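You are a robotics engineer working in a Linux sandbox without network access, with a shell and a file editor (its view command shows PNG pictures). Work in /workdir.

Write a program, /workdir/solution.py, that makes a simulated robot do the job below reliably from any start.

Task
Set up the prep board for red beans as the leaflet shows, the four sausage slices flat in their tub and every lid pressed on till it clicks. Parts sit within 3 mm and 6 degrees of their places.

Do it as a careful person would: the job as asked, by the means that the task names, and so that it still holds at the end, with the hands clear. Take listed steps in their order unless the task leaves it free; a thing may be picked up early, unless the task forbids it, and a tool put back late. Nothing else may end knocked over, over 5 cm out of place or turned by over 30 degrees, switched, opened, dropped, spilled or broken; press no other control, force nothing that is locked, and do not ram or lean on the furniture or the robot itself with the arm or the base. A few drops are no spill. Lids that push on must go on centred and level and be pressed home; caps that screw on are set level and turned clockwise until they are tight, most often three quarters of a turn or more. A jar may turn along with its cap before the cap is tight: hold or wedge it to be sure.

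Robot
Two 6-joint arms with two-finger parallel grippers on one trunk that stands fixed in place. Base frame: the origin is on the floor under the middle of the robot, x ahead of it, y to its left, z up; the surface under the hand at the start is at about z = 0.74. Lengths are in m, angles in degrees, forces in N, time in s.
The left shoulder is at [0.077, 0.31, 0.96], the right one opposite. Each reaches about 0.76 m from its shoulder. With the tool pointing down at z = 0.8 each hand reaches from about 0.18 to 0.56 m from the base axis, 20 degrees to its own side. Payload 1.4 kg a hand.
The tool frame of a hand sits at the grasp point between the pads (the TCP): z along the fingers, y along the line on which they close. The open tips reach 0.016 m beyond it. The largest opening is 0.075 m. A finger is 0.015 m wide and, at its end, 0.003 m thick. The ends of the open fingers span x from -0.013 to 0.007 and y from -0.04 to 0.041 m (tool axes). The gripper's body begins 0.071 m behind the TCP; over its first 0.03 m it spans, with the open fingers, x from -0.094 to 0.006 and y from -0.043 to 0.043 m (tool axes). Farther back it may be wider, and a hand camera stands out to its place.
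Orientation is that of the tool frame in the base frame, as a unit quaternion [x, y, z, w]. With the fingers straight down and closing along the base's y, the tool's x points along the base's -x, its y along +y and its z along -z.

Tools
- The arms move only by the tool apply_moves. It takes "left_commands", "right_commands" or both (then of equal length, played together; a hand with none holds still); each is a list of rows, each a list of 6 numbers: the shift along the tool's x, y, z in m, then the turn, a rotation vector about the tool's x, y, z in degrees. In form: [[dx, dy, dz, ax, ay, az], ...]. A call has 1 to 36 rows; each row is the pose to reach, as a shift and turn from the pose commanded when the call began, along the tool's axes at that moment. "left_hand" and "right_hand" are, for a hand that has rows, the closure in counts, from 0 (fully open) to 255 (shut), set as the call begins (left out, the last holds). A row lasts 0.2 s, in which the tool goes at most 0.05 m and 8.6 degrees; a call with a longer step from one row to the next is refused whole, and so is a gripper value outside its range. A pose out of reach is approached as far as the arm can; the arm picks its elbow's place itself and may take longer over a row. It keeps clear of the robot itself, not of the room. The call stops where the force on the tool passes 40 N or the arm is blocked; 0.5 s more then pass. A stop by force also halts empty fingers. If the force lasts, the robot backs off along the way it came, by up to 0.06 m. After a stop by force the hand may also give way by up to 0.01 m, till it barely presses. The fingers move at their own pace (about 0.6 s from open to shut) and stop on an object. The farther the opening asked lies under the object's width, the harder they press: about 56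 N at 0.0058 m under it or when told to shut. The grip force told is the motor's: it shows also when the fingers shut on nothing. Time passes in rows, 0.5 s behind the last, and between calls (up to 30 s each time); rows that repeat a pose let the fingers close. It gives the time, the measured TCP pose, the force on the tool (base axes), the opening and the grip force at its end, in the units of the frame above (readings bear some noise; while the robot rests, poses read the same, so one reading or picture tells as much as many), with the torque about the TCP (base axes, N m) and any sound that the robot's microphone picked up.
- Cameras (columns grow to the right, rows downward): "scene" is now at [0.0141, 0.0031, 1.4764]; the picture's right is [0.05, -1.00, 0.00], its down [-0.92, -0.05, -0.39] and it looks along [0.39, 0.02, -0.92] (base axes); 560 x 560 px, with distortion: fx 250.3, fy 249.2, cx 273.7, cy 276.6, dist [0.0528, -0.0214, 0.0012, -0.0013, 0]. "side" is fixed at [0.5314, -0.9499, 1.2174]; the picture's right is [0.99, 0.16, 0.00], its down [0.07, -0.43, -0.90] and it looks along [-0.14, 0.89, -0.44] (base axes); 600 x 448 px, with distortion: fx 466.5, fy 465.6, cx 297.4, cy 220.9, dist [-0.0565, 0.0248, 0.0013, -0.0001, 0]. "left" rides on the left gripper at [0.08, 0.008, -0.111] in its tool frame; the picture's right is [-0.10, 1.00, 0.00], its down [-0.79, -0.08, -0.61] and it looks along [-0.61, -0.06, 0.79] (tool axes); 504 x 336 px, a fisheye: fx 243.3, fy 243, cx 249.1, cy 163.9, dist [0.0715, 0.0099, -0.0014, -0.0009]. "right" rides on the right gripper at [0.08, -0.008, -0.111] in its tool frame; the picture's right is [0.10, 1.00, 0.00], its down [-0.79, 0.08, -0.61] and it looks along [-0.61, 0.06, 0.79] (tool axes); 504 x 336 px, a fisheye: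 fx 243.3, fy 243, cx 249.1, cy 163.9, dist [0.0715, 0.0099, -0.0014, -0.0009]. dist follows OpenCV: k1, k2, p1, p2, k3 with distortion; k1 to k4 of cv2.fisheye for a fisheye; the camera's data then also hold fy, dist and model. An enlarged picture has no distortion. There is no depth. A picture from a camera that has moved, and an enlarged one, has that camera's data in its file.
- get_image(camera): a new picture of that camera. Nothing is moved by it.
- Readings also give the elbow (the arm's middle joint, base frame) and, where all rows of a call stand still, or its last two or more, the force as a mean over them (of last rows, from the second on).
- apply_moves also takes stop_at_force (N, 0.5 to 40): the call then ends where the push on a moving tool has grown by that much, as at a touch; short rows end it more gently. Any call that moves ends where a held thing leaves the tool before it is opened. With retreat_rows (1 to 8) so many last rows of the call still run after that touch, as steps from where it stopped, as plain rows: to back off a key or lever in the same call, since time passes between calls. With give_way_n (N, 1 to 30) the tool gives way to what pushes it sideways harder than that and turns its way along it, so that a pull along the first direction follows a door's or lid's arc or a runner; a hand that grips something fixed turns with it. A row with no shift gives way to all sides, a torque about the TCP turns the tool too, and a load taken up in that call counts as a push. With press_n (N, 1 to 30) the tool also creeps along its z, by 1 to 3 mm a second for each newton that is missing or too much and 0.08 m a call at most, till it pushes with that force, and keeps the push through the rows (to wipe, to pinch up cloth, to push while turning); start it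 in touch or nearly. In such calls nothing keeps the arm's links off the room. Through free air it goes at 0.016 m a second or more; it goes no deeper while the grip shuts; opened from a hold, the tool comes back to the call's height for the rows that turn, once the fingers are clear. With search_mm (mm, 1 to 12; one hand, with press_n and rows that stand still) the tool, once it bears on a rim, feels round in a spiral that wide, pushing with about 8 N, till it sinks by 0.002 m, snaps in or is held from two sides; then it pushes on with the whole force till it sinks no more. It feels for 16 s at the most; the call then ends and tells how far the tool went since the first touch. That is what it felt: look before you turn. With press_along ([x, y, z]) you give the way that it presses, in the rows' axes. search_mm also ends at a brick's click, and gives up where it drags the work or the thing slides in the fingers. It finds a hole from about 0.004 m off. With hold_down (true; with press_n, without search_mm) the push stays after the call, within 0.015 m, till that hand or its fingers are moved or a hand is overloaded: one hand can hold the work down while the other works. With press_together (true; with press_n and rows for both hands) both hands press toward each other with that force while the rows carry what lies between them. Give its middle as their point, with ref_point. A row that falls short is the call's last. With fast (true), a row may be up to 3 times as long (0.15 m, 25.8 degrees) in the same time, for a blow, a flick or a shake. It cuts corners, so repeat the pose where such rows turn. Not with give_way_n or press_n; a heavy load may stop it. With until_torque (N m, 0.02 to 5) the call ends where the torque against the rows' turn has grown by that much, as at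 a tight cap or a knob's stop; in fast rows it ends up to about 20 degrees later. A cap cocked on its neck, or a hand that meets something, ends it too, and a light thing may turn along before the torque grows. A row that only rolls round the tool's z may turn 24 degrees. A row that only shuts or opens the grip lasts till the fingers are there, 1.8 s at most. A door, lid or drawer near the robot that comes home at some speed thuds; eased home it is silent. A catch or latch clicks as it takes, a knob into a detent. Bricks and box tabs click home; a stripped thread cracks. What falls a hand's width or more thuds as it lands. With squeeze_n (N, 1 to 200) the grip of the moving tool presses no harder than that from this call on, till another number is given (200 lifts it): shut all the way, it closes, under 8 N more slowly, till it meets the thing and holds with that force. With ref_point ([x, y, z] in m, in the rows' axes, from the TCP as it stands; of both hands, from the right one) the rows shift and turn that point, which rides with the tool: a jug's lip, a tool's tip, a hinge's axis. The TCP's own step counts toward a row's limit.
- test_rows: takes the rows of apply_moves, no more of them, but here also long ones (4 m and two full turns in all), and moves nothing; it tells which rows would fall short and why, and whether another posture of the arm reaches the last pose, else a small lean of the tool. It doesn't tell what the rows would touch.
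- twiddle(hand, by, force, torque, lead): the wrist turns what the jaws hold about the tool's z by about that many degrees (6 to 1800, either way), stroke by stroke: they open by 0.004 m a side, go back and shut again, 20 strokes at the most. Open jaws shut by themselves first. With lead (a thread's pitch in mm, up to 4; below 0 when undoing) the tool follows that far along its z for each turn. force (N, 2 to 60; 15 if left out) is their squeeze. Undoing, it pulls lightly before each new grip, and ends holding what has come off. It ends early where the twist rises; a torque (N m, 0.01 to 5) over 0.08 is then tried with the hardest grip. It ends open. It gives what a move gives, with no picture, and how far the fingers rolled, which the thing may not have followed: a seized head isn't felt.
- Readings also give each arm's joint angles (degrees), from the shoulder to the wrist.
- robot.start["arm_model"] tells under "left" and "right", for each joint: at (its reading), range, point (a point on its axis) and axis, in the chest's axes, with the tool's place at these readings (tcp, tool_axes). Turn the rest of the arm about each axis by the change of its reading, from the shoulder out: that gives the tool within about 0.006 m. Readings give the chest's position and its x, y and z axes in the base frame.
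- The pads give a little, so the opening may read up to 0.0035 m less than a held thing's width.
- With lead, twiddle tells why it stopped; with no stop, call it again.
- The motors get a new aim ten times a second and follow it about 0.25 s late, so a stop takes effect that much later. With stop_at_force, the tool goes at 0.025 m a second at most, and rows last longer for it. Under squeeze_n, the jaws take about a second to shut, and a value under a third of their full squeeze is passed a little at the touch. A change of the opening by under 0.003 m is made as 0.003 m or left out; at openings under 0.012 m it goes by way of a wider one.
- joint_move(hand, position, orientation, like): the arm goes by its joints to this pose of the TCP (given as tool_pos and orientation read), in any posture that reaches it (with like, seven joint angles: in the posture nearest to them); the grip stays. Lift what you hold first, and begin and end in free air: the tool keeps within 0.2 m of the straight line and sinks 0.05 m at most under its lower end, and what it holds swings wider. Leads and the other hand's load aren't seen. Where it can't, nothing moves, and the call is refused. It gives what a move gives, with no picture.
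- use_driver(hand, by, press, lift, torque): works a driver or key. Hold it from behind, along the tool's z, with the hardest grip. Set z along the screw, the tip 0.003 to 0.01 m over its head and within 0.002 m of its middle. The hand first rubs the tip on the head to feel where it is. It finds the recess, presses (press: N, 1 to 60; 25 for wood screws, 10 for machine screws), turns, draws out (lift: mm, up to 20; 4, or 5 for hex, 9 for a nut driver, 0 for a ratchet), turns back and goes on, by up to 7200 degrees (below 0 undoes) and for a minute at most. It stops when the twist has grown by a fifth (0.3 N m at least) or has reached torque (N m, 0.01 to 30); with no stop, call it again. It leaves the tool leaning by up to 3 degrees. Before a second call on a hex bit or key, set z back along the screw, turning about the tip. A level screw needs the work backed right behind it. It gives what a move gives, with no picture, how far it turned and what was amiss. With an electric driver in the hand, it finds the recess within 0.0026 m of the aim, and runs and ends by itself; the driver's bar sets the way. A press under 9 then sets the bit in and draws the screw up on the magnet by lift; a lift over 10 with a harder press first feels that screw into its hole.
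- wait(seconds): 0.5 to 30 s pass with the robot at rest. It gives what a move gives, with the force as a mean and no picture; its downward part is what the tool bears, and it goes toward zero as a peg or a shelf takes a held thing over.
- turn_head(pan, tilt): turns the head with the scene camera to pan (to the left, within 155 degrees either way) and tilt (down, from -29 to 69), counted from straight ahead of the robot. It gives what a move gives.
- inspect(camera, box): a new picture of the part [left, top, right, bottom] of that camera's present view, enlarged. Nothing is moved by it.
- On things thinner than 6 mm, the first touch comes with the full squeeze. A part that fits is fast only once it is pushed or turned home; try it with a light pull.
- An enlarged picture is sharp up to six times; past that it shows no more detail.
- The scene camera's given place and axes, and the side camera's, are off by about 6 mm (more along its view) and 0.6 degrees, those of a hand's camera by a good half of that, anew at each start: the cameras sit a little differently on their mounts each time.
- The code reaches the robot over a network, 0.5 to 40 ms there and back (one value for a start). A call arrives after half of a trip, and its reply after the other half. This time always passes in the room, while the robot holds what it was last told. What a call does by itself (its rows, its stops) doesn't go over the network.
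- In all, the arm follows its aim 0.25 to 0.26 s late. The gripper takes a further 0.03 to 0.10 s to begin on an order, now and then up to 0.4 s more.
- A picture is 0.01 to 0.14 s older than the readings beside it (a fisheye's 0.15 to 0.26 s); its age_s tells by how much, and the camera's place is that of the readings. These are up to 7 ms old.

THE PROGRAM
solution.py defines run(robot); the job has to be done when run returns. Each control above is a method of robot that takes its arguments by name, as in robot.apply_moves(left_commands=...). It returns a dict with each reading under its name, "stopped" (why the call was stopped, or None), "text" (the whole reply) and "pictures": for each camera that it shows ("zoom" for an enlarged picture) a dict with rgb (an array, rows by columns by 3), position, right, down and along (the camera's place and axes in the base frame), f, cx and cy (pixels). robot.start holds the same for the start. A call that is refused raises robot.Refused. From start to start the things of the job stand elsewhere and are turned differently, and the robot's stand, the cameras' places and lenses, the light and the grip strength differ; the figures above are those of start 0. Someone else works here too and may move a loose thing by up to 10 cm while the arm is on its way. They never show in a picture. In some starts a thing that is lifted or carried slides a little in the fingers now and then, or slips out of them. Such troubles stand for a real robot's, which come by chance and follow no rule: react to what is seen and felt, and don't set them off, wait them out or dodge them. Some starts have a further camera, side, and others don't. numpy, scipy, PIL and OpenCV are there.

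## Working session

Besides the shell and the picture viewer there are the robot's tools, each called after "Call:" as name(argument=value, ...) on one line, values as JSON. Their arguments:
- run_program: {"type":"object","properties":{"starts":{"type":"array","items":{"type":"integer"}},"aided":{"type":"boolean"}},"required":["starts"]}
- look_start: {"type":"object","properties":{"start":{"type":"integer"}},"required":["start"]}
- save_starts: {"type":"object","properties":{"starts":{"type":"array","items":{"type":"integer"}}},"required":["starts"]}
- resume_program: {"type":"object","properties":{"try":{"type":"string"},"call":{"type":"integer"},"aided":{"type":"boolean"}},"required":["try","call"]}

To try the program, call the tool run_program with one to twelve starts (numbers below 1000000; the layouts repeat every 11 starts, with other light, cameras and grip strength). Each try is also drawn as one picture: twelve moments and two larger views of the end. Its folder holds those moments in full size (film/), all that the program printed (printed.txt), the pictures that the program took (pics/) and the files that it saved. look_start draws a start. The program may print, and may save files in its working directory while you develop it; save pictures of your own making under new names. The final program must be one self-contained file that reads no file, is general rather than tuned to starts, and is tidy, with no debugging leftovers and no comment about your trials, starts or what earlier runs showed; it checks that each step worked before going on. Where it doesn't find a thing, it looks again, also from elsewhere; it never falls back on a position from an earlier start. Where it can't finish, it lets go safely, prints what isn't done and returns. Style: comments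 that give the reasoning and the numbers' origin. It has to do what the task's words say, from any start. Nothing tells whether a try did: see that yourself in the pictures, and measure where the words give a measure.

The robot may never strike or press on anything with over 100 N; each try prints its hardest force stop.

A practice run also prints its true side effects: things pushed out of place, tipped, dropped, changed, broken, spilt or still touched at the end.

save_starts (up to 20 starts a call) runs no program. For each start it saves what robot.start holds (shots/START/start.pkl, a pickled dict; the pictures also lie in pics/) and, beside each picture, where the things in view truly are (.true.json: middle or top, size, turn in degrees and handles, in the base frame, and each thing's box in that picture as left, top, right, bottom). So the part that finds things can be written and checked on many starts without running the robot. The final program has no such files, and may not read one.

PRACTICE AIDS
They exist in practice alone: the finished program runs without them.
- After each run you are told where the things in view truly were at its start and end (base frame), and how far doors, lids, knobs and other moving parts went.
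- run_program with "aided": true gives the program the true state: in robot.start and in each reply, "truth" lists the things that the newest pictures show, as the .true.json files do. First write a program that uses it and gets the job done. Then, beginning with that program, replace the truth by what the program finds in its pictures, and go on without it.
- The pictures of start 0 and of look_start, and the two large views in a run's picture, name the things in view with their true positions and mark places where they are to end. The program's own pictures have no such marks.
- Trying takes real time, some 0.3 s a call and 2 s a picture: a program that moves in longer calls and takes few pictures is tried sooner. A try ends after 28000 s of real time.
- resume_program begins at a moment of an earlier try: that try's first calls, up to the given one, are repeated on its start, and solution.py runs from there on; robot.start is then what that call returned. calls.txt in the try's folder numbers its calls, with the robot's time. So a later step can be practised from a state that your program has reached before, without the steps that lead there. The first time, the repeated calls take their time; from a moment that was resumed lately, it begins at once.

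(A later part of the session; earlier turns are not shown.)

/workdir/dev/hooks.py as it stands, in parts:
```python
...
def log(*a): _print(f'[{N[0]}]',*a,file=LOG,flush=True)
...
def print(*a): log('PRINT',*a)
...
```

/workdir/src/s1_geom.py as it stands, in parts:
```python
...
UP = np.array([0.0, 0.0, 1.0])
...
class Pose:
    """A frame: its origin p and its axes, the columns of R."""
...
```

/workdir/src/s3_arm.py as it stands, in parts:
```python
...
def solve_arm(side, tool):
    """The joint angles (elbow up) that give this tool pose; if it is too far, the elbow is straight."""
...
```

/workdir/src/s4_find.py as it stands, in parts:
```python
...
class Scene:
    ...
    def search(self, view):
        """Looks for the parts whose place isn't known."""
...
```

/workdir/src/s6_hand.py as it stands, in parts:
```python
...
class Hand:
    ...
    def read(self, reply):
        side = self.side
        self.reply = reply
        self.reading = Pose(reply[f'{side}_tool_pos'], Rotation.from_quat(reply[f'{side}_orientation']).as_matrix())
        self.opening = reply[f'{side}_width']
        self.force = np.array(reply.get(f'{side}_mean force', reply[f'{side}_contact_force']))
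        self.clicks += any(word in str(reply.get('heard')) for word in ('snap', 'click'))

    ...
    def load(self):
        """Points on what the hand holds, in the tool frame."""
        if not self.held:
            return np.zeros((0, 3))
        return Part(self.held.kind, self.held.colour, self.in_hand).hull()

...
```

```bash
cd /workdir; cat src/s2_vision.py; cat dev/sm.py dev/ed.py
```

```text
# ---------------------------------------------------------------------------
# Pictures
# ---------------------------------------------------------------------------

# A tone is a log colour on three axes: brightness, red against green, yellow
# against blue. Exposure and colour cast cancel in the difference of two tones.
TONE_AXES = np.array([[0.3, 0.3, 0.3], [0.71, -0.71, 0], [0.41, 0.41, -0.82]], np.float32)
# Each surface's tone less the table's, on top and on an upright side, as measured in pictures.
TONES = {name: np.array(pair) for name, pair in {
    'table': ((0, 0, 0), (0, 0, 0)),
    'wood': ((0.13, 0.16, 0.44), (-0.6, 0.17, 0.45)),
    'recess': ((-0.1, 0.2, 0.49), (-0.55, 0.25, 0.6)),
    'red': ((-0.5, 0.95, 0.65), (-0.9, 0.9, 0.6)),
    'green': ((-0.55, -0.55, 0.33), (-1.0, -0.47, 0.25)),
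    'yellow': ((-0.07, 0.12, 1.2), (-0.48, 0.17, 1.0)),
    'white': ((0.42, 0.04, 0.07), (0.05, 0.03, 0.07)),
    'orange': ((-0.36, 0.55, 1.12), (-0.66, 0.5, 0.85)),
    'black': ((-0.93, 0.02, 0.01), (-1.0, 0.07, 0.13)),
    'brown': ((-0.43, 0.28, 0.57), (-0.75, 0.18, 0.45)),
    'meat': ((0.17, 0.21, 0.19), (-0.85, 0.45, 0.4)),
}.items()}
DARKER = np.array([-0.6, 0, 0])


def tone(rgb):
    return np.log(rgb + 12) @ TONE_AXES.T


class View:
    """One picture with its lens and the pose of its camera."""

    def __init__(self, picture, pose=None):
        self.rgb = np.ascontiguousarray(picture['rgb'])
        self.size = np.array(self.rgb.shape[1::-1])
        self.focal = np.array([picture['f'], picture.get('fy', picture['f'])])
        self.centre = np.array([picture['cx'], picture['cy']])
        self.model = picture.get('model')
        self.dist = picture.get('dist')
        axes = np.array([picture['right'], picture['down'], picture['along']]).T
        self.stated = Pose(picture['position'], Rotation.from_matrix(axes).as_matrix())
        self.pose = pose or self.stated
        self.smooth = cv2.GaussianBlur(self.rgb.astype(np.float32), (0, 0), 0.7)
        self.tones = tone(self.smooth)
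        self.usable = np.ones(self.rgb.shape[:2], np.float32)
        # What an edge counts for if its contrast is not the expected one.
        self.leniency = 0.0

    def project(self, points):
        c = self.pose.local(points)
        if self.model == 'fisheye':
            r = norm(c[..., :2]) + 1e-12
            t = np.arctan2(r, c[..., 2])
            bent = t * (1 + sum(k * t ** (2 * i + 2) for i, k in enumerate(self.dist)))
            xy = c[..., :2] * (np.where(t < 1.5, bent, 3.0) / r)[..., None]
        else:
            xy = c[..., :2] / np.maximum(c[..., 2:], 1e-3)
            if self.model == 'radial':
                k1, k2, p1, p2, k3 = self.dist
                x, y = xy[..., 0], xy[..., 1]
                r2 = np.minimum(x * x + y * y, 2.5)
                gain = 1 + k1 * r2 + k2 * r2 ** 2 + k3 * r2 ** 3
                xy = np.stack([x * gain + 2 * p1 * x * y + p2 * (r2 + 2 * x * x),
                               y * gain + p1 * (r2 + 2 * y * y) + 2 * p2 * x * y], -1)
        return xy * self.focal + self.centre

    def on_plane(self, pixels, z):
        """Where the rays through pixels of an undistorted picture meet the height z."""
        xy = (np.asarray(pixels, float) - self.centre) / self.focal
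        rays = np.concatenate([xy, np.ones_like(xy[..., :1])], -1) @ self.pose.R.T
        return self.pose.p + rays * ((z - self.pose.p[2]) / np.minimum(rays[..., 2:], -1e-3))

    def sample(self, image, pixels):
        """Values of an image of this picture's size at pixels; zero outside of it."""
        flat = np.clip(pixels, -1e4, 1e4).reshape(-1, 2).astype(np.float32)
        count = len(flat)
        # cv2.remap takes its points as rows of limited length.
        grid = np.zeros((count // 1024 + 1, 1024, 2), np.float32)
        grid.reshape(-1, 2)[:count] = flat
        values = cv2.remap(image, grid, None, cv2.INTER_LINEAR, borderValue=0)
        return values.reshape(-1, *image.shape[2:])[:count].reshape(
            *pixels.shape[:-1], *image.shape[2:])

    def hide(self, points, margin):
        """Leaves the convex hull of these points, and margin pixels round it, unused."""
        pixels = np.clip(self.project(points), -3000, 3000).astype(np.int32)
        hull = cv2.convexHull(pixels)
        cv2.fillConvexPoly(self.usable, hull, 0)
        cv2.polylines(self.usable, [hull], True, 0, max(1, int(2 * margin)))


# ---------------------------------------------------------------------------
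# The things and their outlines
# ---------------------------------------------------------------------------

class Edges:
    """Points on outlines, each with its tangent, its outward normal and the
    tones on its inner and outer side (NaN: whatever lies behind)."""

    def __init__(self, points, tangents, normals, inner, outer=None):
        shape = np.shape(points)
        self.points = np.array(points, float)
        self.tangents = np.broadcast_to(tangents, shape).astype(float)
        self.normals = np.broadcast_to(normals, shape).astype(float)
        self.inner = np.broadcast_to(inner, shape).astype(float)
        self.outer = np.broadcast_to(np.nan if outer is None else outer, shape).astype(float)

    def fields(self):
        return self.points, self.tangents, self.normals, self.inner, self.outer

    def __getitem__(self, keep):
        return Edges(*(f[keep] for f in self.fields()))

    def placed(self, pose):
        return Edges(pose.world(self.points), self.tangents @ pose.R.T,
                     self.normals @ pose.R.T, self.inner, self.outer)

    @staticmethod
    def join(parts):
        return Edges(*(np.concatenate(f) for f in zip(*(p.fields() for p in parts))))


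def ring(count):
    """Unit radials and tangents round the z axis."""
    a = (np.arange(count) + 0.5) * 2 * math.pi / count
    radial = np.c_[np.cos(a), np.sin(a), np.zeros(count)]
    return radial, np.cross(UP, radial)


def line(a, b, count, trim=0.06):
    share = np.linspace(trim, 1 - trim, count)[:, None]
    return np.asarray(a) * (1 - share) + np.asarray(b) * share


def slab(origin, direction, low, high):
    """The stretch of origin + t * direction that lies between low and high."""
    direction = np.where(np.abs(direction) < 1e-12, 1e-12, direction)
    a, b = (low - origin) / direction, (high - origin) / direction
    return np.minimum(a, b), np.maximum(a, b)


# Radius, height and the radius of the rounded edges, measured in enlarged pictures.
SHAPES = {
    'tub': (0.027, 0.060, 0.001), 'jar': (0.018, 0.056, 0.001),
    'lid': (0.0303, 0.014, 0.0012), 'slice': (0.0188, 0.012, 0.0012),
    'plate': (0.075, 0.010, 0.0),
}
TUB_BORE, TUB_FLOOR = 0.0243, 0.004
PLATE_FLOOR = 0.004
# How far a lid reaches down over its tub's rim, lying loose and pressed home.
LID_RESTING, LID_HOME = 0.0055, 0.008


class Part:
    """A round thing. Its pose is that of the middle of its underside."""

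    def __init__(self, kind, colour, pose):
        self.kind, self.colour, self.pose = kind, colour, pose
        self.radius, self.height, self.rounding = SHAPES[kind]
        self.top_tone, self.side_tone = TONES[colour]
        self.doubt = None

    def __str__(self):
        return 'sausage slice' if self.kind == 'slice' else f'{self.colour} {self.kind}'

    @property
    def top(self):
        return self.pose.world([0, 0, self.height])

    @property
    def middle(self):
        return self.pose.world([0, 0, self.height / 2])

    def hull(self, grow=0.0):
        radial = ring(20)[0] * (self.radius + grow)
        return self.pose.world(np.r_[radial - grow * UP, radial + (self.height + grow) * UP])

    def crossing(self, starts, directions, grow=0.0):
        """Where the lines starts + t * directions enter and leave it."""
        o, d = self.pose.local(starts), directions @ self.pose.R
        a = (d[:, :2] ** 2).sum(1) + 1e-12
        b = (o[:, :2] * d[:, :2]).sum(1)
        disc = b * b - a * ((o[:, :2] ** 2).sum(1) - (self.radius + grow) ** 2)
        root = np.sqrt(np.maximum(disc, 0))
        low, high = slab(o[:, 2], d[:, 2], -grow, self.height + grow)
        enter, leave = np.maximum((-b - root) / a, low), np.minimum((-b + root) / a, high)
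        return enter, np.where(disc > 0, leave, enter - 1)

    def edges(self, eye):
        e = self.pose.local(eye)
        radial, tangent = ring(48)
        if self.kind == 'plate':
            return Edges(radial * self.radius + UP * self.height, tangent, radial, self.top_tone).placed(self.pose)
        facing = radial @ e > self.radius
        parts = []
        for z, outward in ((self.height, 1), (0.0, -1)):
            # A rounded edge is a torus: its outline lies beside its core,
            # square to the line of sight.
            core = radial * (self.radius - self.rounding) + UP * (z - outward * self.rounding)
            normal = unit(np.cross(tangent, e - core))
            normal *= np.sign(((radial + outward * UP) * normal).sum(1))[:, None]
            end_seen = outward * (e[2] - z) > 0
            top_seen = end_seen and outward > 0
            parts.append(Edges(core + normal * self.rounding, tangent, normal,
                               self.top_tone if top_seen else self.side_tone)[facing != end_seen])
        reach = norm(e[:2])
        if reach > self.radius * 1.05:
            for sign in (1, -1):
                side = rot_z(math.atan2(e[1], e[0]) + sign * math.acos(self.radius / reach))[:, 0]
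                foot = side * self.radius
                parts.append(Edges(line(foot, foot + UP * self.height, int(self.height / 0.004), 0.15),
                                   UP, side, self.side_tone))
        if e[2] > self.height + 0.01:
            if self.kind == 'tub':
                parts.append(Edges(radial * TUB_BORE + UP * self.height, tangent, radial,
                                   self.top_tone + DARKER, self.top_tone)[radial @ unit(e * (1, 1, 0)) > -0.5])
            if self.kind in ('slice', 'lid'):
                parts.append(Edges(radial * (self.radius - self.rounding) + UP * self.height,
                                   tangent, radial, self.top_tone, self.side_tone)[facing])
        return Edges.join(parts).placed(self.pose)


class Board:
    """The prep board. Its pose is that of the middle of its top face; x runs
    along its rows as the leaflet reads, y from the jars' row to the tubs'.
    The measures come from a rectified picture of it."""

    kind = 'board'
    HALF = np.array([0.165, 0.082])
    THICKNESS = 0.022
    DEPTH = 0.014
    CHAMFER = 0.0015
    COLUMNS = (-0.12, -0.04, 0.04, 0.12)
    # Each row: its y, its recesses' radius, the y of its colour dots, the leaflet's colours.
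    ROWS = {'tub': (0.042, 0.0278, -0.002, ('yellow', 'green', 'white', 'red')),
            'jar': (-0.036, 0.0188, -0.069, ('orange', 'black', 'yellow', 'brown'))}
    DOT_OFFSET, DOT_RADIUS = -0.0295, 0.006

    def __init__(self, pose):
        self.pose = pose
        self.top_tone, self.side_tone = TONES['wood']
        # All else is mapped from it, the arms included.
        self.doubt = on_table(0.0005, 0.1 * DEG)

    def __str__(self):
        return 'prep board'

    def seat(self, part):
        """The middle of the floor of the part's recess."""
        y, _, _, colours = self.ROWS[part.kind]
        return self.pose.world([self.COLUMNS[colours.index(part.colour)], y, -self.DEPTH])

    def crossing(self, starts, directions, grow=0.0):
        low, high = slab(self.pose.local(starts), directions @ self.pose.R,
                         np.r_[-self.HALF, -self.THICKNESS] - grow, np.r_[self.HALF, 0] + grow)
        return low.max(1), high.min(1)

    def edges(self, eye):
        e = self.pose.local(eye)
        parts = []
        corners = [np.r_[self.HALF * s, 0] for s in ((1, 1), (-1, 1), (-1, -1), (1, -1))]
        for a, b in zip(corners, corners[1:] + corners[:1]):
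            along = unit(b - a)
            out = np.cross(along, UP)
            points = line(a, b, int(norm(b - a) / 0.006), 0.02)
            side_shown = (e - a) @ out / e[2]
            if side_shown < -0.03:
                parts.append(Edges(points, along, out, self.top_tone))
            elif side_shown > 0.15:
                parts.append(Edges(points, along, out, self.top_tone, self.side_tone))
                parts.append(Edges(points[::2] - UP * self.THICKNESS, along, out, self.side_tone))
        radial, tangent = ring(32)
        dot_radial, dot_tangent = ring(10)
        for y, radius, dot_y, colours in self.ROWS.values():
            for x, colour in zip(self.COLUMNS, colours):
                centre = np.array([x, y, 0])
                bore = centre + radial * radius - UP * self.CHAMFER
                slope = ((e - bore) * radial).sum(1) / e[2]
                parts.append(Edges(bore, tangent, radial, TONES['recess'][1],
                                   self.top_tone)[slope < -0.15])
                # On the near side the chamfer's lower edge is the outline up to
                # a view of 45 degrees, then its upper edge.
                near = np.where(slope[:, None] > 1, bore + (radial + UP) * self.CHAMFER, bore)
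                parts.append(Edges(near, tangent, radial, TONES['recess'][0],
                                   self.top_tone)[slope > 0.15])
                dot = np.array([x + self.DOT_OFFSET, dot_y, 0]) + dot_radial * self.DOT_RADIUS
                parts.append(Edges(dot, dot_tangent, dot_radial, TONES[colour][0], self.top_tone))
        return Edges.join(parts).placed(self.pose)


def visible_edges(thing, others, eye):
    """The thing's outline without what the others hide, and with what lies behind it."""
    edges = thing.edges(eye)
    to_eye = unit(eye - edges.points)
    keep = np.ones(len(to_eye), bool)
    behind = np.zeros((len(keep), 3))
    nearest = np.full(len(keep), -np.inf)
    for other in others:
        if other is thing:
            continue
        # A thing that stands on another is not hidden by it, hence the shrunk board.
        enter, leave = other.crossing(edges.points, to_eye, -0.001 if other.kind == 'board' else 0.001)
        hit = leave > enter
        hides = hit & (leave > 0.003)
        if (thing.kind, other.kind) == ('slice', 'tub'):
            # What lies in a tub shows through its mouth.
            exits = other.pose.local(edges.points + leave[:, None] * to_eye)
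            hides &= (enter > 0) | (norm(exits[:, :2]) > TUB_BORE - 0.001)
        keep &= ~hides
        backdrop = hit & (leave > nearest)
        behind[backdrop] = other.top_tone
        nearest[backdrop] = leave[backdrop]
    edges.outer = np.where(np.isnan(edges.outer), behind, edges.outer)
    return edges[keep]


# ---------------------------------------------------------------------------
# Fitting outlines to a picture
# ---------------------------------------------------------------------------

class Trace:
    """The outlines of some things as a view should show them."""

    def __init__(self, view, things, others):
        self.view = view
        parts = [visible_edges(t, others, view.pose.p) for t in things]
        edges = Edges.join(parts)
        owner = np.concatenate([np.full(len(p.points), i) for i, p in enumerate(parts)])
        pixels = view.project(edges.points)
        shown = ((pixels > -15) & (pixels < view.size + 15)).all(1)
        edges, self.owner, self.pixels = edges[shown], owner[shown], pixels[shown]
        self.points = edges.points
        moved = np.stack([view.project(self.points + 1e-4 * axis) for axis in np.eye(3)], -1)
        jacobian = (moved - self.pixels[..., None]) / 1e-4
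        along = unit(np.einsum('nij,nj->ni', jacobian, edges.tangents))
        across = along[:, ::-1] * [1, -1]
        outward = np.einsum('ni,nij,nj->n', across, jacobian, edges.normals)
        self.across = across * np.where(outward < 0, -1, 1)[:, None]
        # How far an edge moves across itself in the picture as its point moves in space.
        self.gain = np.einsum('ni,nij->nj', self.across, jacobian)
        # Shadows change the brightness only, so where the hue differs, it counts for little.
        contrast = edges.inner - edges.outer
        self.weights = np.ones_like(contrast)
        self.weights[:, 0] = np.interp(norm(contrast[:, 1:]), (0.2, 0.5), (1.0, 0.3))
        contrast = contrast * self.weights
        # Where both sides are much alike, shading decides which is the brighter.
        self.either_way = norm(contrast) < 0.2
        self.direction = np.where(self.either_way[:, None], (1.0, 0, 0), unit(contrast))
        self.contrast = np.clip(norm(contrast), 0.25, 0.6)

    def best_shift(self, reach):
        """The shift of all outlines, within reach pixels, that lays them best on the picture."""
        view = self.view
        step = max(1.0, reach / 12)
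        tones = cv2.GaussianBlur(view.tones, (0, 0), 0.7 * step)
        grid = np.arange(-12, 13) * reach / 12
        shifts = np.stack(np.meshgrid(grid, grid), -1).reshape(-1, 2)
        pick = slice(None, None, len(self.pixels) // 400 + 1)
        at = self.pixels[pick] + shifts[:, None]
        gap = self.across[pick] * (1.2 * step + 1)
        change = (view.sample(tones, at - gap) - view.sample(tones, at + gap)) * self.weights[pick]
        usable = view.sample(view.usable, at - gap) * view.sample(view.usable, at + gap) > 0.99
        response = (change * self.direction[pick]).sum(-1)
        stray = norm(change - response[..., None] * self.direction[pick])
        response = np.where(self.either_way[pick], 0.7 * np.abs(response), response)
        score = np.clip((response - 0.5 * stray) / self.contrast[pick], 0, 1)
        total = np.where(usable, score, 0.15).sum(1) * (1 - 0.1 * (norm(shifts) / reach) ** 2)
        return shifts[np.argmax(total)]

    def measure(self, reach):
        """For each point: how far out the picture's edge lies (pixels), how
        clear that edge is (0 to 1), and whether the point is in view at all."""
        view = self.view
        pitch, half = 0.5, 3
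        count = int(reach / pitch) + 2 * half
        offsets = np.arange(-count, count + 1) * pitch
        at = self.pixels[:, None] + offsets[:, None] * self.across[:, None]
        usable = view.sample(view.usable, at) > 0.99
        usable = usable[:, :-2 * half] & usable[:, 2 * half:]
        tones, colours = view.sample(view.tones, at), view.sample(view.smooth, at)
        change = (tones[:, :-2 * half] - tones[:, 2 * half:]) * self.weights[:, None]
        offsets = offsets[half:-half]
        response = np.einsum('nkc,nc->nk', change, self.direction)
        stray = norm(change - response[..., None] * self.direction[:, None])
        response = np.where(self.either_way[:, None], np.abs(response), response)
        response = np.maximum(response - 0.3 * stray, view.leniency * norm(change)) * usable / self.contrast[:, None]
        liking = np.sqrt(response) * np.exp(-0.5 * (offsets / (1.2 * reach)) ** 2)
        peak = (response[:, 1:-1] >= response[:, :-2]) & (response[:, 1:-1] >= response[:, 2:])
        liking[:, 1:-1] *= peak
        best = np.argmax(liking[:, half:-half], 1) + half
        rows = np.arange(len(best))
        # The edge is found in log colour, but placed in plain colour, where blur doesn't shift it.
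        window = best[:, None] + np.arange(-half, half + 1)
        slope = (colours[:, :-2 * half] - colours[:, 2 * half:])[rows[:, None], window]
        strength = np.einsum('nkc,nc->nk', slope, unit(slope[:, half]))
        strength = np.maximum(strength - 0.65 * strength.max(1, keepdims=True), 0) + 1e-9
        found = (strength * offsets[window]).sum(1) / strength.sum(1)
        clear = np.clip((response[rows, best] - 0.1) / 0.35, 0, 1) * (liking[rows, best] > 0)
        clear *= usable[rows[:, None], window].all(1)
        return found, clear, usable[:, len(offsets) // 2]


def spread(shift, turn):
    """A pose's covariance from its standard deviations along and about the base axes."""
    sigmas = np.r_[np.broadcast_to(shift, 3), np.broadcast_to(turn, 3)]
    return np.diag(np.maximum(sigmas, 1e-6) ** 2)


def on_table(shift, yaw=0.0):
    return spread((shift, shift, 0), (0, 0, yaw))


FIXED = spread(0, 0)


class Fit:
    """Moves the view's camera and the things till their outlines lie on the picture.

    doubts gives the covariance of each thing's pose, camera_doubt that of the
    camera's. They start up to reach (an angle) from where they belong. Afterwards
    support tells for each thing the share of its outline in view that lies on an
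    edge, and seen the share of it that is in view."""

    def __init__(self, view, doubts, others, camera_doubt=FIXED, reach=1.5 * DEG):
        self.view, self.things, self.others = view, list(doubts), others
        self.movers = [view] + self.things
        self.priors = [m.pose for m in self.movers]
        self.stiffness = [np.linalg.inv(d) for d in [camera_doubt] + list(doubts.values())]
        pixels = reach * view.focal[0]
        if pixels > 7:
            trace = self.trace()
            if len(trace.pixels):
                found = trace.across @ trace.best_shift(pixels)
                self.solve(trace, found, np.ones(len(found)), 20.0)
        for window in (max(6.0, 0.4 * pixels), max(4.0, 0.2 * pixels), 3.0, 2.0, 2.0):
            trace = self.trace()
            found, clear, in_view = trace.measure(window)
            left = self.solve(trace, found, clear, 0.3 * window)
        count = len(self.things)
        on_edge = np.bincount(trace.owner, (clear > 0.2) & (np.abs(left) < 1.2), count)
        shown = np.bincount(trace.owner, in_view, count)
        self.support = dict(zip(self.things, on_edge / np.maximum(shown, 8)))
        self.seen = {thing: points / len(thing.edges(view.pose.p).points) for thing, points in zip(self.things, shown)}
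        self.points_on_edge = int(on_edge.sum())
        self.overall = on_edge.sum() / max(shown.sum(), 1)

    def trace(self):
        return Trace(self.view, self.things, self.others)

    def solve(self, trace, found, clear, tolerance):
        """One robust Gauss-Newton step; returns what is left of each edge's offset."""
        size = 6 * len(self.movers)
        jacobian = np.zeros((len(found), size))
        stiffness, pull = np.zeros((size, size)), np.zeros(size)
        for i, mover in enumerate(self.movers):
            rows, sign = (slice(None), -1) if i == 0 else (trace.owner == i - 1, 1)
            block = slice(6 * i, 6 * i + 6)
            gain = sign * trace.gain[rows]
            jacobian[rows, block] = np.c_[gain, np.cross(trace.points[rows] - mover.pose.p, gain)]
            stiffness[block, block] = self.stiffness[i]
            pull[block] = self.stiffness[i] @ mover.pose.step_to(self.priors[i])
        left = found
        for scale in (2.0, 1.4, 1.0, 1.0):
            # Neighbouring points err together, so each counts as if a whole pixel uncertain.
            weighted = jacobian.T * (clear / (1 + (left / (scale * tolerance)) ** 2))
            information = weighted @ jacobian + stiffness
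            step = np.linalg.solve(information, weighted @ found + pull)
            left = found - jacobian @ step
        for i, mover in enumerate(self.movers):
            mover.pose = mover.pose.nudged(step[6 * i:6 * i + 6])
        covariance = np.linalg.inv(information)
        self.doubt = {m: covariance[6 * i:6 * i + 6, 6 * i:6 * i + 6]
                      for i, m in enumerate(self.movers)}
        return left


# short summary of runs
import sys,re,glob
for d in sys.argv[1:]:
  for d in sorted(glob.glob(f'/workdir/runs/{d}*')):
    L=open(d+'/log.txt').read().split('\n'); print('==',d.split('/')[-1],L[-2][:200])
    o=[]
    for l in L:
        n=l.split(' ')[0]
        if re.search('PRINT|FORGET|SEEK|SUSPECT|REVIEW|Traceback|Error|HEARD',l): o.append(l[:75])
        elif 'STROKE' in l or 'DRAW_IN' in l: o.append(n+l.split()[1][:4])
        elif 'examined' in l: o.append(n+'ex '+l.split()[2][:3]+' '+re.search(r'support (\S+ lean \d+)',l).group(1).replace(' lean ','/')+' '+(re.search(r'tilt (\d+)$',l) or [0,'?'])[1])
        elif 'lower' in l and 'lid' in l: o.append(n+'low '+l.split()[-1])
    o=[re.sub(r' +',' ',x.replace('PRINT Trouble: the','T').replace('Not done','ND')) for x in o if 'Not done' not in x]
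    print('; '.join(o)[:1300])
def edit(path,*pairs):
    s=open(path).read()
    for a,b in pairs:
        assert s.count(a)==1,(path,s.count(a),a)
        s=s.replace(a,b)
    open(path,'w').write(s)
def between(path,a,b,new):
    s=open(path).read(); assert s.count(a)==1,(a,s.count(a)); i=s.index(a); j=s.index(b,i+1) if b else len(s)
    open(path,'w').write(s[:i]+new+s[j:])
```

```bash
cd /workdir; grep -n -m1 -B25 -A14 'PRINT' runs/023_start11/log.txt | cut -c1-260; python3 - <<'E'
import pickle,numpy as np
np.set_printoptions(precision=3,suppress=True,linewidth=200)
for d in ('023_start11',):
    R=pickle.load(open(f'/workdir/runs/{d}/rec.pkl','rb'))
    import re
    n0=int(re.search(r'\[(\d+)\] PRINT',open(f'/workdir/runs/{d}/log.txt').read()).group(1))
    for r in R:
        if n0-8<=r[0]<=n0+20: print(r[0],r[1],r[2],r[4],r[8])
E
```

```text
174-[130]   l send n=1 t=230.0 {'pace': 0.003, 'lag': 0.022} op=None z=0.8333 err=[0.9, -0.4, -1.3, 0.2, -0.2, 0.4] F=[0.6, 0.0, -0.5] w=0.0347 g=7.5 
175-[131]   l send n=1 t=231.1 {'pace': 0.003, 'lag': 0.022} op=None z=0.8343 err=[1.3, -0.8, -0.3, 0.1, -0.1, 0.4] F=[-0.4, 0.0, -1.0] w=0.0347 g=7.5 
176-[132]   l send n=1 t=232.4 {'pace': 0.003, 'lag': 0.022} op=None z=0.8310 err=[-0.2, -0.0, 1.1, 0.2, 0.1, 0.4] F=[0.2, -0.2, -0.0] w=0.0347 g=7.4 
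177-[133]    TRUE new place thick sausage slice [0.554, 0.008, 0.758] tilt 0 nearest old [0.554, 0.01, 0.833]
178-[133]   l send n=0 t=233.9 {'rest': 4} op=0.0466 z=0.8312 err=[0.1, -0.1, 1.3, 0.0, 0.2, 0.2] F=[-1.5, 0.8, -0.1] w=0.0467 g=0.0 
179-[133] TAKE sausage slice right tilt 42 bite 2 rel 20 at [ 0.665  -0.0273  0.74  ] r=0.664 cost 1.2
180-[134]   l send n=5 t=238.4 {'pace': 0.035, 'lag': 0.022, 'rest': 0} op=None z=0.8501 err=[0.8, -1.9, 0.6, -0.1, -0.1, -0.1] F=[-0.7, 0.1, -0.5] w=0.0467 g=0.1 
181-[135]   l send n=17 t=243.4 {'pace': 0.035, 'lag': 0.022, 'rest': 5} op=None z=1.3126 err=[1.5, -1.4, 2.6, 0.3, -0.4, -0.2] F=[-0.3, -0.2, -0.8] w=0.0467 g=0.0 
182-[136]   r send n=18 t=248.7 {'pace': 0.035, 'lag': 0.022, 'rest': 5} op=0.0556 z=0.8489 err=[-0.2, -0.4, 0.4, 0.1, -0.1, -0.6] F=[-3.4, -1.2, -0.2] w=0.056 g=0.0 
183-[137]   view None corr [-9.7, -3.3, -10.4, -0.6, 2.2, 0.5] 
184-[137]    target sausage slice | est-true [2.8, 0.5, -0.0] tilt 0
185-[138]   r send n=1 t=250.7 {'pace': 0.035, 'lag': 0.022, 'rest': 5} op=None z=0.8697 err=[1.1, -0.5, 1.0, 0.2, -0.5, 0.0] F=[-1.8, -0.7, -0.6] w=0.056 g=0.1 
186-[139]   view (0.88, 555) corr [-7.0, -3.3, 1.0, 0.0, 0.3, 0.3] {'sausage slice': 0.95}
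187-[139]    target sausage slice | est-true [1.7, -0.2, -0.0] tilt 0
188-[140]    TRUE new place thick sausage slice [0.664, -0.101, 0.746] tilt 0 nearest old [0.657, -0.032, 0.746]
189-[140]   r send n=1 t=253.9 {'pace': 0.01, 'lag': 0.022, 'rest': 3} op=None z=0.7820 err=[-0.9, -0.0, 1.5, 0.1, 0.2, -0.2] F=[-3.9, -1.6, 0.4] w=0.056 g=0.0 
190-[141]   view (0.46, 95) corr [2.6, -0.1, 2.9, 0.2, 0.0, 0.0] {'sausage slice': 0.0}
191-[141]    target sausage slice | est-true [-5.3, 68.8, -0.0] tilt 0
192-[142]   r send n=1 t=255.8 {'pace': 0.035, 'lag': 0.022, 'rest': 5} op=None z=0.8065 err=[1.8, -1.0, 1.8, 0.3, -0.5, -0.1] F=[-1.7, -0.8, -0.1] w=0.056 g=0.1 
193-[143]   view (0.59, 133) corr [-0.0, 1.5, -1.0, -0.0, 0.1, 0.1] {'sausage slice': 0.0}
194-[143]    target sausage slice | est-true [-5.3, 68.8, -0.0] tilt 0
195-[144]   r send n=1 t=257.8 {'pace': 0.035, 'lag': 0.022, 'rest': 5} op=None z=0.8283 err=[2.3, -0.3, 3.5, 0.2, -0.4, -0.0] F=[-3.6, -1.1, -0.0] w=0.056 g=0.0 
196-[145]   view (0.64, 166) corr [-1.5, 0.8, -0.4, -0.0, 0.2, 0.0] {'sausage slice': 0.0}
197-[145]    target sausage slice | est-true [-5.3, 68.8, -0.0] tilt 0
198-[146]   r send n=1 t=259.7 {'pace': 0.035, 'lag': 0.022, 'rest': 5} op=None z=0.8498 err=[1.6, -0.2, 2.9, 0.2, -0.6, -0.1] F=[-3.2, -1.2, 0.0] w=0.056 g=0.0 
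199:[146] PRINT Trouble: the sausage slice is not where it was.
200-[147]   r send n=18 t=265.5 {'pace': 0.035, 'lag': 0.022, 'rest': 5} op=None z=1.3119 err=[-0.5, 1.5, 2.2, -0.4, -0.4, 0.4] F=[0.2, -0.0, 1.0] w=0.056 g=0.1 
201-[151]   REVIEW doubts ['sausage slice']
202-[151] FORGET sausage slice [ 0.6639 -0.0279  0.74  ] False
203-[151] SURVEY 17 missing []
204-[151] TAKE sausage slice right tilt 38 bite 2 rel 0 at [ 0.6735 -0.0983  0.74  ] r=0.646 cost 0.9
205-[152]   r send n=17 t=274.8 {'pace': 0.035, 'lag': 0.022, 'rest': 5} op=0.0556 z=0.8517 err=[0.8, -0.5, 3.4, 0.2, -0.7, -0.1] F=[-3.4, -1.1, -0.3] w=0.056 g=0.0 
206-[153]   view (0.88, 173) corr [3.7, 0.1, 0.7, 0.2, -0.2, -0.2] {'sausage slice': 0.81}
207-[153]    target sausage slice | est-true [1.9, -0.6, -0.0] tilt 0
208-[154]   r send n=1 t=277.6 {'pace': 0.01, 'lag': 0.022, 'rest': 3} op=None z=0.7828 err=[-1.0, -0.5, 1.9, -0.1, 0.2, 0.0] F=[0.6, -0.0, 0.4] w=0.056 g=0.1 
209-[155]   view (0.9, 99) corr [0.5, -0.7, 3.3, -0.2, 0.5, -0.0] {'sausage slice': 0.96}
210-[155]    target sausage slice | est-true [2.1, -0.5, -0.0] tilt 0
211-[156]   r send n=1 t=278.9 {'pace': 0.01, 'lag': 0.022} op=None z=0.7759 err=[-0.7, -0.6, 2.0, -0.1, 0.2, 0.1] F=[0.6, -0.2, 0.6] w=0.056 g=0.0 
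212-[157]   r send n=1 t=280.4 {'pace': 0.005, 'lag': 0.022, 'stop_at_force': 8} op=None z=0.7629 err=[-0.8, -0.5, 1.6, -0.1, 0.3, 0.1] F=[-1.5, -0.4, 0.5] w=0.056 g=0.1 
213-[158]   r send n=1 t=281.6 {'pace': 0.005, 'lag': 0.022, 'stop_at_force': 8} op=None z=0.7624 err=[0.4, 0.7, 1.2, -0.1, 0.1, 0.2] F=[-1.7, -0.6, 0.4] w=0.056 g=0.1 
138 right [ 0.657 -0.023  0.898] [ 0.658 -0.024  0.899] [22.1, 63.6, 0.0, 37.6, 30.6, 74.4, -18.0]
140 right [ 0.665 -0.019  0.81 ] [ 0.664 -0.019  0.811] [22.3, 71.0, 0.0, 42.7, 18.8, 74.5, -17.9]
142 right [ 0.663 -0.02   0.831] [ 0.665 -0.021  0.833] [22.1, 69.4, 0.0, 41.2, 21.6, 74.5, -17.9]
144 right [ 0.665 -0.021  0.852] [ 0.667 -0.021  0.856] [22.0, 68.6, 0.0, 37.7, 25.4, 74.4, -18.0]
146 right [ 0.668 -0.021  0.875] [ 0.669 -0.021  0.878] [21.9, 68.4, 0.0, 33.2, 29.5, 74.4, -18.0]
147 right [ 0.403 -0.303  1.339] [ 0.403 -0.301  1.341] [-0.9, -19.7, 0.0, 76.6, 34.8, 88.1, -2.1]
152 right [ 0.673 -0.092  0.874] [ 0.674 -0.093  0.878] [18.6, 61.7, 0.0, 44.3, 27.5, 89.5, -1.1]
154 right [ 0.666 -0.09   0.805] [ 0.665 -0.091  0.807] [19.1, 64.1, 0.0, 55.2, 15.4, 89.7, -1.0]
156 right [ 0.666 -0.089  0.797] [ 0.665 -0.09   0.799] [19.1, 64.6, 0.0, 56.4, 13.2, 89.7, -1.0]
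157 right [ 0.666 -0.089  0.784] [ 0.665 -0.09   0.786] [19.2, 65.9, 0.0, 56.8, 11.6, 89.7, -1.0]
158 right [ 0.666 -0.089  0.784] [ 0.666 -0.088  0.785] [19.3, 66.3, 0.0, 56.3, 11.6, 89.7, -1.0]
161 right [ 0.667 -0.091  0.876] [ 0.668 -0.091  0.874] [18.9, 60.2, 0.0, 47.8, 26.0, 89.5, -1.1]
162 right [0.553 0.022 0.877] [0.553 0.021 0.874] [30.6, 46.0, 0.0, 73.3, 17.0, 76.4, -18.4]
164 right [0.552 0.021 0.867] [0.552 0.02  0.865] [30.6, 46.2, 0.0, 75.2, 14.8, 76.4, -18.4]
166 right [0.552 0.022 0.86 ] [0.552 0.021 0.861] [30.6, 46.6, 0.0, 75.6, 13.7, 76.5, -18.4]
```

```bash
cd /workdir; grep -n -m2 -B14 -A8 'PRINT' runs/023_start16/log.txt | cut -c1-260; python3 - <<'E'
import pickle,numpy as np
np.set_printoptions(precision=3,suppress=True,linewidth=200)
for d in ('023_start16',):
    R=pickle.load(open(f'/workdir/runs/{d}/rec.pkl','rb'))
    import re
    n0=int(re.search(r'\[(\d+)\] PRINT',open(f'/workdir/runs/{d}/log.txt').read()).group(1))
    for r in R:
        if n0-8<=r[0]<=n0+20: print(r[0],r[1],r[2],r[4],r[8])
E
ls runs/023_start16 | head -30; head -c 1500 runs/023_start16/calls.txt
```

```text
64-[56]   l send n=5 t=97.1 {'pace': 0.035, 'lag': 0.022, 'rest': 0} op=None z=0.8448 err=[-0.7, -0.0, -3.4, 0.0, 0.0, -0.0] F=[-0.5, 1.8, -1.4] w=0.0634 g=0.0 
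65-[57]   l send n=20 t=102.6 {'pace': 0.035, 'lag': 0.022, 'rest': 5} op=0.072 z=0.8461 err=[-1.4, -0.0, -2.1, -0.1, 0.5, -0.5] F=[3.4, 1.1, -0.2] w=0.0724 g=0.1 
66-[58]   view (0.88, 385) corr [-3.0, 0.2, 1.9, -0.5, -0.0, -0.0] {'white tub': 1.0}
67-[58]    target white tub | est-true [-0.8, 3.8, -0.0] tilt 0
68-[59]   l send n=1 t=104.6 {'pace': 0.01, 'lag': 0.022, 'rest': 3} op=None z=0.8292 err=[-1.3, -0.3, 1.3, -0.1, -0.2, -0.3] F=[0.1, 0.3, 0.1] w=0.0724 g=0.0 
69-[60]   view (0.87, 244) corr [0.5, 0.4, -0.5, -0.1, -0.1, 0.0] {'white tub': 1.0}
70-[60]    target white tub | est-true [-1.9, 3.4, -0.0] tilt 0
71-[61]   l send n=1 t=106.0 {'pace': 0.01, 'lag': 0.022} op=None z=0.8181 err=[-2.5, -0.7, -3.1, -0.3, 0.3, -0.3] F=[3.1, 0.8, -0.3] w=0.0724 g=0.0 
72-[62]   l send n=1 t=107.1 {'pace': 0.01, 'lag': 0.022} op=None z=0.8229 err=[1.5, 0.3, 2.1, -0.2, -0.5, -0.3] F=[-3.1, 0.0, -0.2] w=0.0724 g=0.0 
73-[63]   l send n=1 t=109.2 {'pace': 0.005, 'lag': 0.022, 'stop_at_force': 8} op=None z=0.7976 err=[-0.7, 0.2, 1.7, -0.2, -0.2, -0.3] F=[-0.4, -0.1, 0.5] w=0.0724 g=0.0 
74-[64]   l send n=0 t=112.5 {'rest': 7, 'squeeze_n': 15} op=0 z=0.7973 err=[0.6, 0.6, 1.4, -0.0, -0.0, -0.2] F=[0.9, 0.2, 0.8] w=0.0533 g=11.5 
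75-[65]   l send n=0 t=113.4  op=None z=0.7973 err=[0.5, 0.6, 1.4, -0.0, -0.0, -0.2] F=[2.3, 0.8, 1.4] w=0.0533 g=11.2 
76-[65] SEAT left tilt 0 bite 0 rel -70 at [0.4629 0.0911 0.748 ] r=0.454 cost 0.5
77-[66]    TRUE new place onion tub [0.548, 0.358, 0.845] tilt 3 nearest old [0.538, 0.357, 0.77]
78:[66] PRINT Trouble: the left hand falls short.
79-[67]   l send n=0 t=116.1  op=None z=0.8865 err=[28.7, 5.1, 0.6, 1.3, -6.7, 0.0] F=[-4.4, -0.6, -2.4] w=0.0533 g=11.0 
80-[67] SET_DOWN left tilt 0 bite 0 rel 70 at [0.56 0.38 0.74] r=0.506 cost 0.3
81:[68] PRINT Trouble: the left hand falls short.
82-[69]   l send n=0 t=118.6  op=None z=0.8938 err=[22.4, 4.7, 4.2, 0.8, -5.2, 0.1] F=[-4.1, -0.8, -2.1] w=0.0533 g=11.6 
83-[69] SET_DOWN left tilt 0 bite 0 rel 100 at [0.58 0.38 0.74] r=0.526 cost 0.3
84-[70]    TRUE new place onion tub [0.581, 0.365, 0.833] tilt 10 nearest old [0.548, 0.358, 0.845]
85-[70] PRINT Trouble: the left hand stopped in row 4 (left hand): the force on the tool passed its limit at 40 N (the readings are from after the stop).
86-[71]   l send n=0 t=120.7  op=None z=0.8740 err=[-3.0, -0.3, 1.8, -0.1, 0.5, -0.0] F=[3.9, 0.6, -0.5] w=0.0533 g=11.3 
87-[71] SET_DOWN left tilt 0 bite 0 rel 100 at [0.58 0.38 0.74] r=0.526 cost 0.3
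88-[72] PRINT Trouble: the left hand stopped in row 5 (left hand): the force on the tool passed its limit at 40 N (the readings are from after the stop).
89-[73]   l send n=0 t=123.0  op=None z=0.8725 err=[-1.8, -0.1, 0.5, -0.1, 0.5, 0.1] F=[3.9, 0.8, -0.5] w=0.0533 g=11.4 
59 left [0.55  0.363 0.828] [0.549 0.362 0.829] [-10.7, 59.7, 0.0, 49.1, 65.1, 89.7, 41.1]
61 left [0.548 0.362 0.821] [0.546 0.361 0.818] [-10.7, 59.9, 0.0, 51.2, 63.3, 89.7, 41.1]
62 left [0.548 0.362 0.821] [0.55  0.362 0.823] [-10.7, 59.9, 0.0, 50.1, 63.7, 89.7, 41.1]
63 left [0.549 0.362 0.796] [0.548 0.362 0.798] [-10.7, 61.2, 0.0, 53.4, 59.4, 89.7, 41.1]
calls.txt
film
film.png
log.txt
pics
printed.txt
rec.pkl
solution.py
v0011.jpg
v0014.jpg
v0017.jpg
v0021.jpg
v0024.jpg
v0027.jpg
v0029.jpg
v0031.jpg
v0040.jpg
v0046.jpg
v0049.jpg
v0058.jpg
v0060.jpg
views.pkl
1 4.2 s apply_moves
2 9.5 s apply_moves
3 10.6 s turn_head
4 11.7 s wait
5 11.7 s get_image
6 11.8 s inspect
7 11.8 s inspect
8 11.8 s inspect
9 21.6 s apply_moves
10 21.6 s inspect
11 21.7 s get_image
12 24.9 s apply_moves
13 24.9 s inspect
14 25.0 s get_image
15 28.6 s apply_moves
16 28.7 s inspect
17 28.7 s get_image
18 33.3 s apply_moves
19 37.7 s apply_moves
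20 37.7 s inspect
21 37.8 s get_image
22 41.1 s apply_moves
23 41.2 s inspect
24 41.2 s get_image
25 44.8 s apply_moves
26 44.8 s inspect
27 44.9 s get_image
28 53.7 s apply_moves
29 53.7 s get_image
30 55.7 s apply_moves
31 55.7 s inspect
32 57.1 s apply_moves
33 58.2 s apply_moves
34 60.4 s apply_moves
35 63.5 s apply_moves
36 64.4 s apply_moves
37 66.1 s apply_moves
38 69.9 s apply_moves
39 71.6 s apply_moves
40 71.6 s get_image
41 74.2 s apply_moves
42 75.5 s apply_moves
43 76.8 s apply_moves
44 78.1 s apply_moves
45 79.5 s apply_moves
46 79.5 s inspect
47 81.0 s apply_moves
48 82.4 s apply_moves
49 82.4 s inspect
50 84.2 s apply_moves
51 85.3 s apply_moves
52 86.4 s apply_moves
53 87.5 s apply_moves
54 89.8 s apply_moves
55 91.6 s apply_moves
56 97.1 s apply_moves
57 102.6 s apply_moves
58 102.6 s get_image
59 104.6 s apply_moves
60 104.6 s inspect
61 106.0 s apply_moves
62 107.1 s apply_moves
63 109.2 s apply_moves
64 112.5 s apply_moves
65 113.4 s apply_moves
66 115.2 s apply_moves
67 116.1 s apply_moves
68 117.6 s apply_moves
69 118.6 s apply_moves
70 119.8 s apply_moves
71 120.7 s apply_moves
72 122.1 s appl
```

```bash
cd /workdir/dev; cat lib.py | head -40; python3 - <<'E'
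from lib import *
import pickle
np.set_printoptions(precision=3,suppress=True,linewidth=200)
R=pickle.load(open('/workdir/runs/023_start16/rec.pkl','rb'))
r=R[-1]; 
for r in R[-3:]:
    print(r[0],r[8],np.degrees(solve_arm(r[1],Pose(r[4],r[5]))))
r=[x for x in R if x[0]==63][0]
for dz in (0,.02,.04,.06,.07,.08,.09,.1,.11):
    print(dz,np.degrees(solve_arm('left',Pose(r[2]+UP*dz,r[3]))))
S=pickle.load(open('/workdir/shots/0/start.pkl','rb'))
print(S['arm_model'])
E
grep -n -B6 -A12 -m1 'blocked' ../runs/023_start11/log.txt | cut -c1-240
```

```text
import glob,pickle,json,sys,time
for _f in sorted(glob.glob('/workdir/src/s*.py')): exec(compile(open(_f).read(),_f,'exec'))
np.set_printoptions(precision=4,suppress=True,linewidth=200)
NAMES={'celery tub':('tub','yellow'),'pepper tub':('tub','green'),'onion tub':('tub','white'),'sausage tub':('tub','red'),'cajun seasoning jar':('jar','orange'),'black pepper jar':('jar','black'),'bouillon jar':('jar','yellow'),'thyme jar':('jar','brown'),'thick sausage slice':('slice','meat')}
def truth_things(s):
    T={}
    for f in glob.glob(f'/workdir/shots/{s}/pics/*.true.json'):
        for t in json.load(open(f))['things']: T[(t['name'],tuple(t['centre']))]=t
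    out=[]
    for t in T.values():
        c=np.array(t['centre'])
        if t['name']=='prep board': out.insert(0,Board(Pose(c+[0,0,.011],rot_z(t['yaw']*DEG))))
        elif t['name'] in NAMES: out.append(Part(*NAMES[t['name']],Pose(c-[0,0,t['size'][2]/2])))
    return out
def draw(view,things,others=None,scale=2,reach=2.0):
    im=cv2.resize((view.rgb*(0.6+0.4*view.usable[...,None])).astype(np.uint8),None,fx=scale,fy=scale,interpolation=cv2.INTER_CUBIC)[...,::-1].copy()
    tr=Trace(view,things,others or things); f,c,v=tr.measure(reach)
    for u,ff,cc,vv in zip(tr.pixels,f,c,v):
        if vv: cv2.circle(im,tuple((((u+.5)*scale-.5)*8).astype(int)),8,(255,255,0) if cc>.2 and abs(ff)<1.2 else (255,0,255),-1,shift=3)
    return im
def grid(ims,cols,name):
    h=max(i.shape[0] for i in ims); w=max(i.shape[1] for i in ims); o=np.zeros((h*((len(ims)-1)//cols+1),w*cols,3),np.uint8)
    for k,i in enumerate(ims): o[k//cols*h:k//cols*h+i.shape[0],k%cols*w:k%cols*w+i.shape[1]]=i
    cv2.imwrite(f'/workdir/pics/{name}.png',o)
61 [-10.7, 59.9, 0.0, 51.2, 63.3, 89.7, 41.1] [ 10.671  59.9    51.186  63.376   0.276 -41.087]
62 [-10.7, 59.9, 0.0, 50.1, 63.7, 89.7, 41.1] [ 10.705  59.871  50.028  63.726   0.288 -41.107]
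63 [-10.7, 61.2, 0.0, 53.4, 59.4, 89.7, 41.1] [ 10.72   61.057  53.608  59.21    0.239 -41.089]
0 [ 10.619  61.586  52.95   59.529  -0.03  -41.455]
0.02 [ 10.619  60.484  50.474  63.107  -0.03  -41.455]
0.04 [ 10.619  59.795  47.227  67.043  -0.03  -41.455]
0.06 [ 10.619  59.641  42.976  71.448  -0.03  -41.455]
0.07 [ 10.619  59.833  40.338  73.895  -0.03  -41.455]
0.08 [ 10.619  60.274  37.215  76.577  -0.03  -41.455]
0.09 [ 10.619  61.075  33.383  79.607  -0.03  -41.455]
0.1 [ 10.619  62.502  28.3    83.264  -0.03  -41.455]
0.11 [ 10.619  65.914  19.182  88.969  -0.03  -41.455]
{'left': {'at': [-29.65, 5.06, 0.0, 91.63, 82.95, 90.53, -29.38], 'range': [[-148.0, 173.0], [-88.0, 118.0], [0.0, 0.0], [2.0, 175.0], [-88.0, 88.0], [2.0, 178.0], [-118.0, 118.0]], 'point': [[0.06, 0.3, -0.0409], [0.0774, 0.3099, 0.0], [0.0774, 0.3099, 0.0], [0.0976, 0.3214, 0.263], [0.3152, 0.4452, 0.294], [0.3499, 0.465, 0.2202], [0.3156, 0.4459, 0.1847]], 'axis': [[0.0, 0.0, -1.0], [-0.4947, 0.8691, 0.0], [0.0, 0.0, 0.0], [-0.4947, 0.8691, 0.0], [-0.4947, 0.8691, 0.0], [0.8691, 0.4947, 0.0062], [-0.0008, -0.0111, 0.9999]], 'slides': [False, False, False, False, False, False, False], 'tcp': [0.2717, 0.4471, 0.0537], 'tool_axes': [[-1.0, -0.0047, -0.0009], [-0.0047, 0.9999, 0.0111], [0.0008, 0.0111, -0.9999]]}, 'right': {'at': [17.61, 15.47, 0.0, 91.09, 73.09, 89.58, 17.29], 'range': [[-148.0, 173.0], [-88.0, 118.0], [0.0, 0.0], [2.0, 175.0], [-88.0, 88.0], [2.0, 178.0], [-118.0, 118.0]], 'point': [[0.06, -0.3, -0.0409], [0.0791, -0.2939, 0.0], [0.0791, -0.2939, 0.0], [0.1462, -0.2726, 0.2544], [0.3863, -0.1964, 0.2421], [0.4244, -0.1844, 0.1683], [0.3869, -0.196, 0.1328]], 'axis': [[0.0, 0.0, 1.0], [-0.3025, 0.9532, 0.0], [0.0, 0.0, 0.0], [-0.3025, 0.9532, 0.0], [-0.3025, 0.9532, 0.0], [-0.9531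, -0.3025, -0.006], [0.0035, 0.0088, -1.0]], 'slides': [False, False, False, False, False, False, False], 'tcp': [0.3433, -0.1951, 0.0017], 'tool_axes': [[-1.0, -0.0055, -0.0035], [-0.0055, 0.9999, 0.0088], [0.0035, 0.0088, -1.0]]}}
387-[282]   l send n=1 t=499.8 {'pace': 0.005, 'rest': 3} op=None z=0.8323 err=[10.9, -5.5, 10.7, -1.1, -2.6, 0.0] F=[-1.0, 0.3, 10.1] w=0.0 g=20.4 
388-[283]   l send n=1 t=501.4 {'pace': 0.005, 'rest': 3} op=None z=0.8304 err=[16.5, -7.9, 14.3, -1.8, -4.3, 0.1] F=[-0.9, 0.2, 13.7] w=0.0 g=20.1  heard=snap
389-[284]   l send n=4 t=503.1  op=None z=0.8339 err=[-0.3, 0.0, -0.1, 0.0, 0.1, 0.1] F=[0.3, -0.1, 1.6] w=0.0 g=20.0 
390-[284] TAKE green lid right tilt 24 bite 1 rel 0 at [ 0.6426 -0.4367  0.74  ] r=0.598 cost 0.4
391-[285]   l send n=5 t=506.6 {'pace': 0.035, 'lag': 0.022, 'rest': 0} op=None z=0.8460 err=[0.7, -1.0, -3.5, 0.0, -0.0, 0.0] F=[-0.3, 0.1, -0.9] w=0.0 g=20.1 
392-[286]   l send n=16 t=511.4 {'pace': 0.035, 'lag': 0.022, 'rest': 5} op=None z=1.3093 err=[0.0, 0.1, -0.7, 0.0, -0.0, 0.0] F=[0.2, -0.4, 0.5] w=0.0 g=20.0 
393:[287] PRINT Trouble: the right hand stopped in row 25 (right hand): the arm was blocked.
394-[288]   r send n=16 t=523.0 {'pace': 0.035, 'lag': 0.022, 'rest': 5} op=None z=1.3125 err=[-5.7, 0.3, 2.7, 0.0, -1.0, 0.1] F=[0.5, -0.1, 1.0] w=0.0748 g=0.1 
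395-[292] SURVEY 17 missing []
396-[292] TAKE green lid right tilt 24 bite 1 rel 0 at [ 0.6426 -0.4367  0.74  ] r=0.598 cost 0.4
397-[293] PRINT Trouble: the right hand stopped in row 29 (right hand): the arm was blocked.
398-[294]   r send n=16 t=537.6 {'pace': 0.035, 'lag': 0.022, 'rest': 5} op=None z=1.3135 err=[-1.6, -0.8, 3.8, 0.0, -1.0, -0.1] F=[0.6, -0.3, 0.6] w=0.0748 g=0.1 
399-[298] SURVEY 17 missing []
400-[298] TAKE green lid right tilt 24 bite 1 rel 0 at [ 0.6426 -0.4367  0.74  ] r=0.598 cost 0.4
401-[299] PRINT Trouble: the right hand stopped in row 28 (right hand): the arm was blocked.
402-[300]   r send n=16 t=552.3 {'pace': 0.035, 'lag': 0.022, 'rest': 5} op=None z=1.3125 err=[-0.1, 0.5, 2.7, 0.1, 0.2, -0.2] F=[0.4, -0.2, 1.1] w=0.0748 g=0.1 
403-[304] SURVEY 17 missing []
404-[304] TAKE green lid right tilt 24 bite 1 rel 0 at [ 0.6426 -0.4367  0.74  ] r=0.598 cost 0.4
405-[305] PRINT Trouble: the right hand stopped in row 26 (right hand): the arm was blocked.
```

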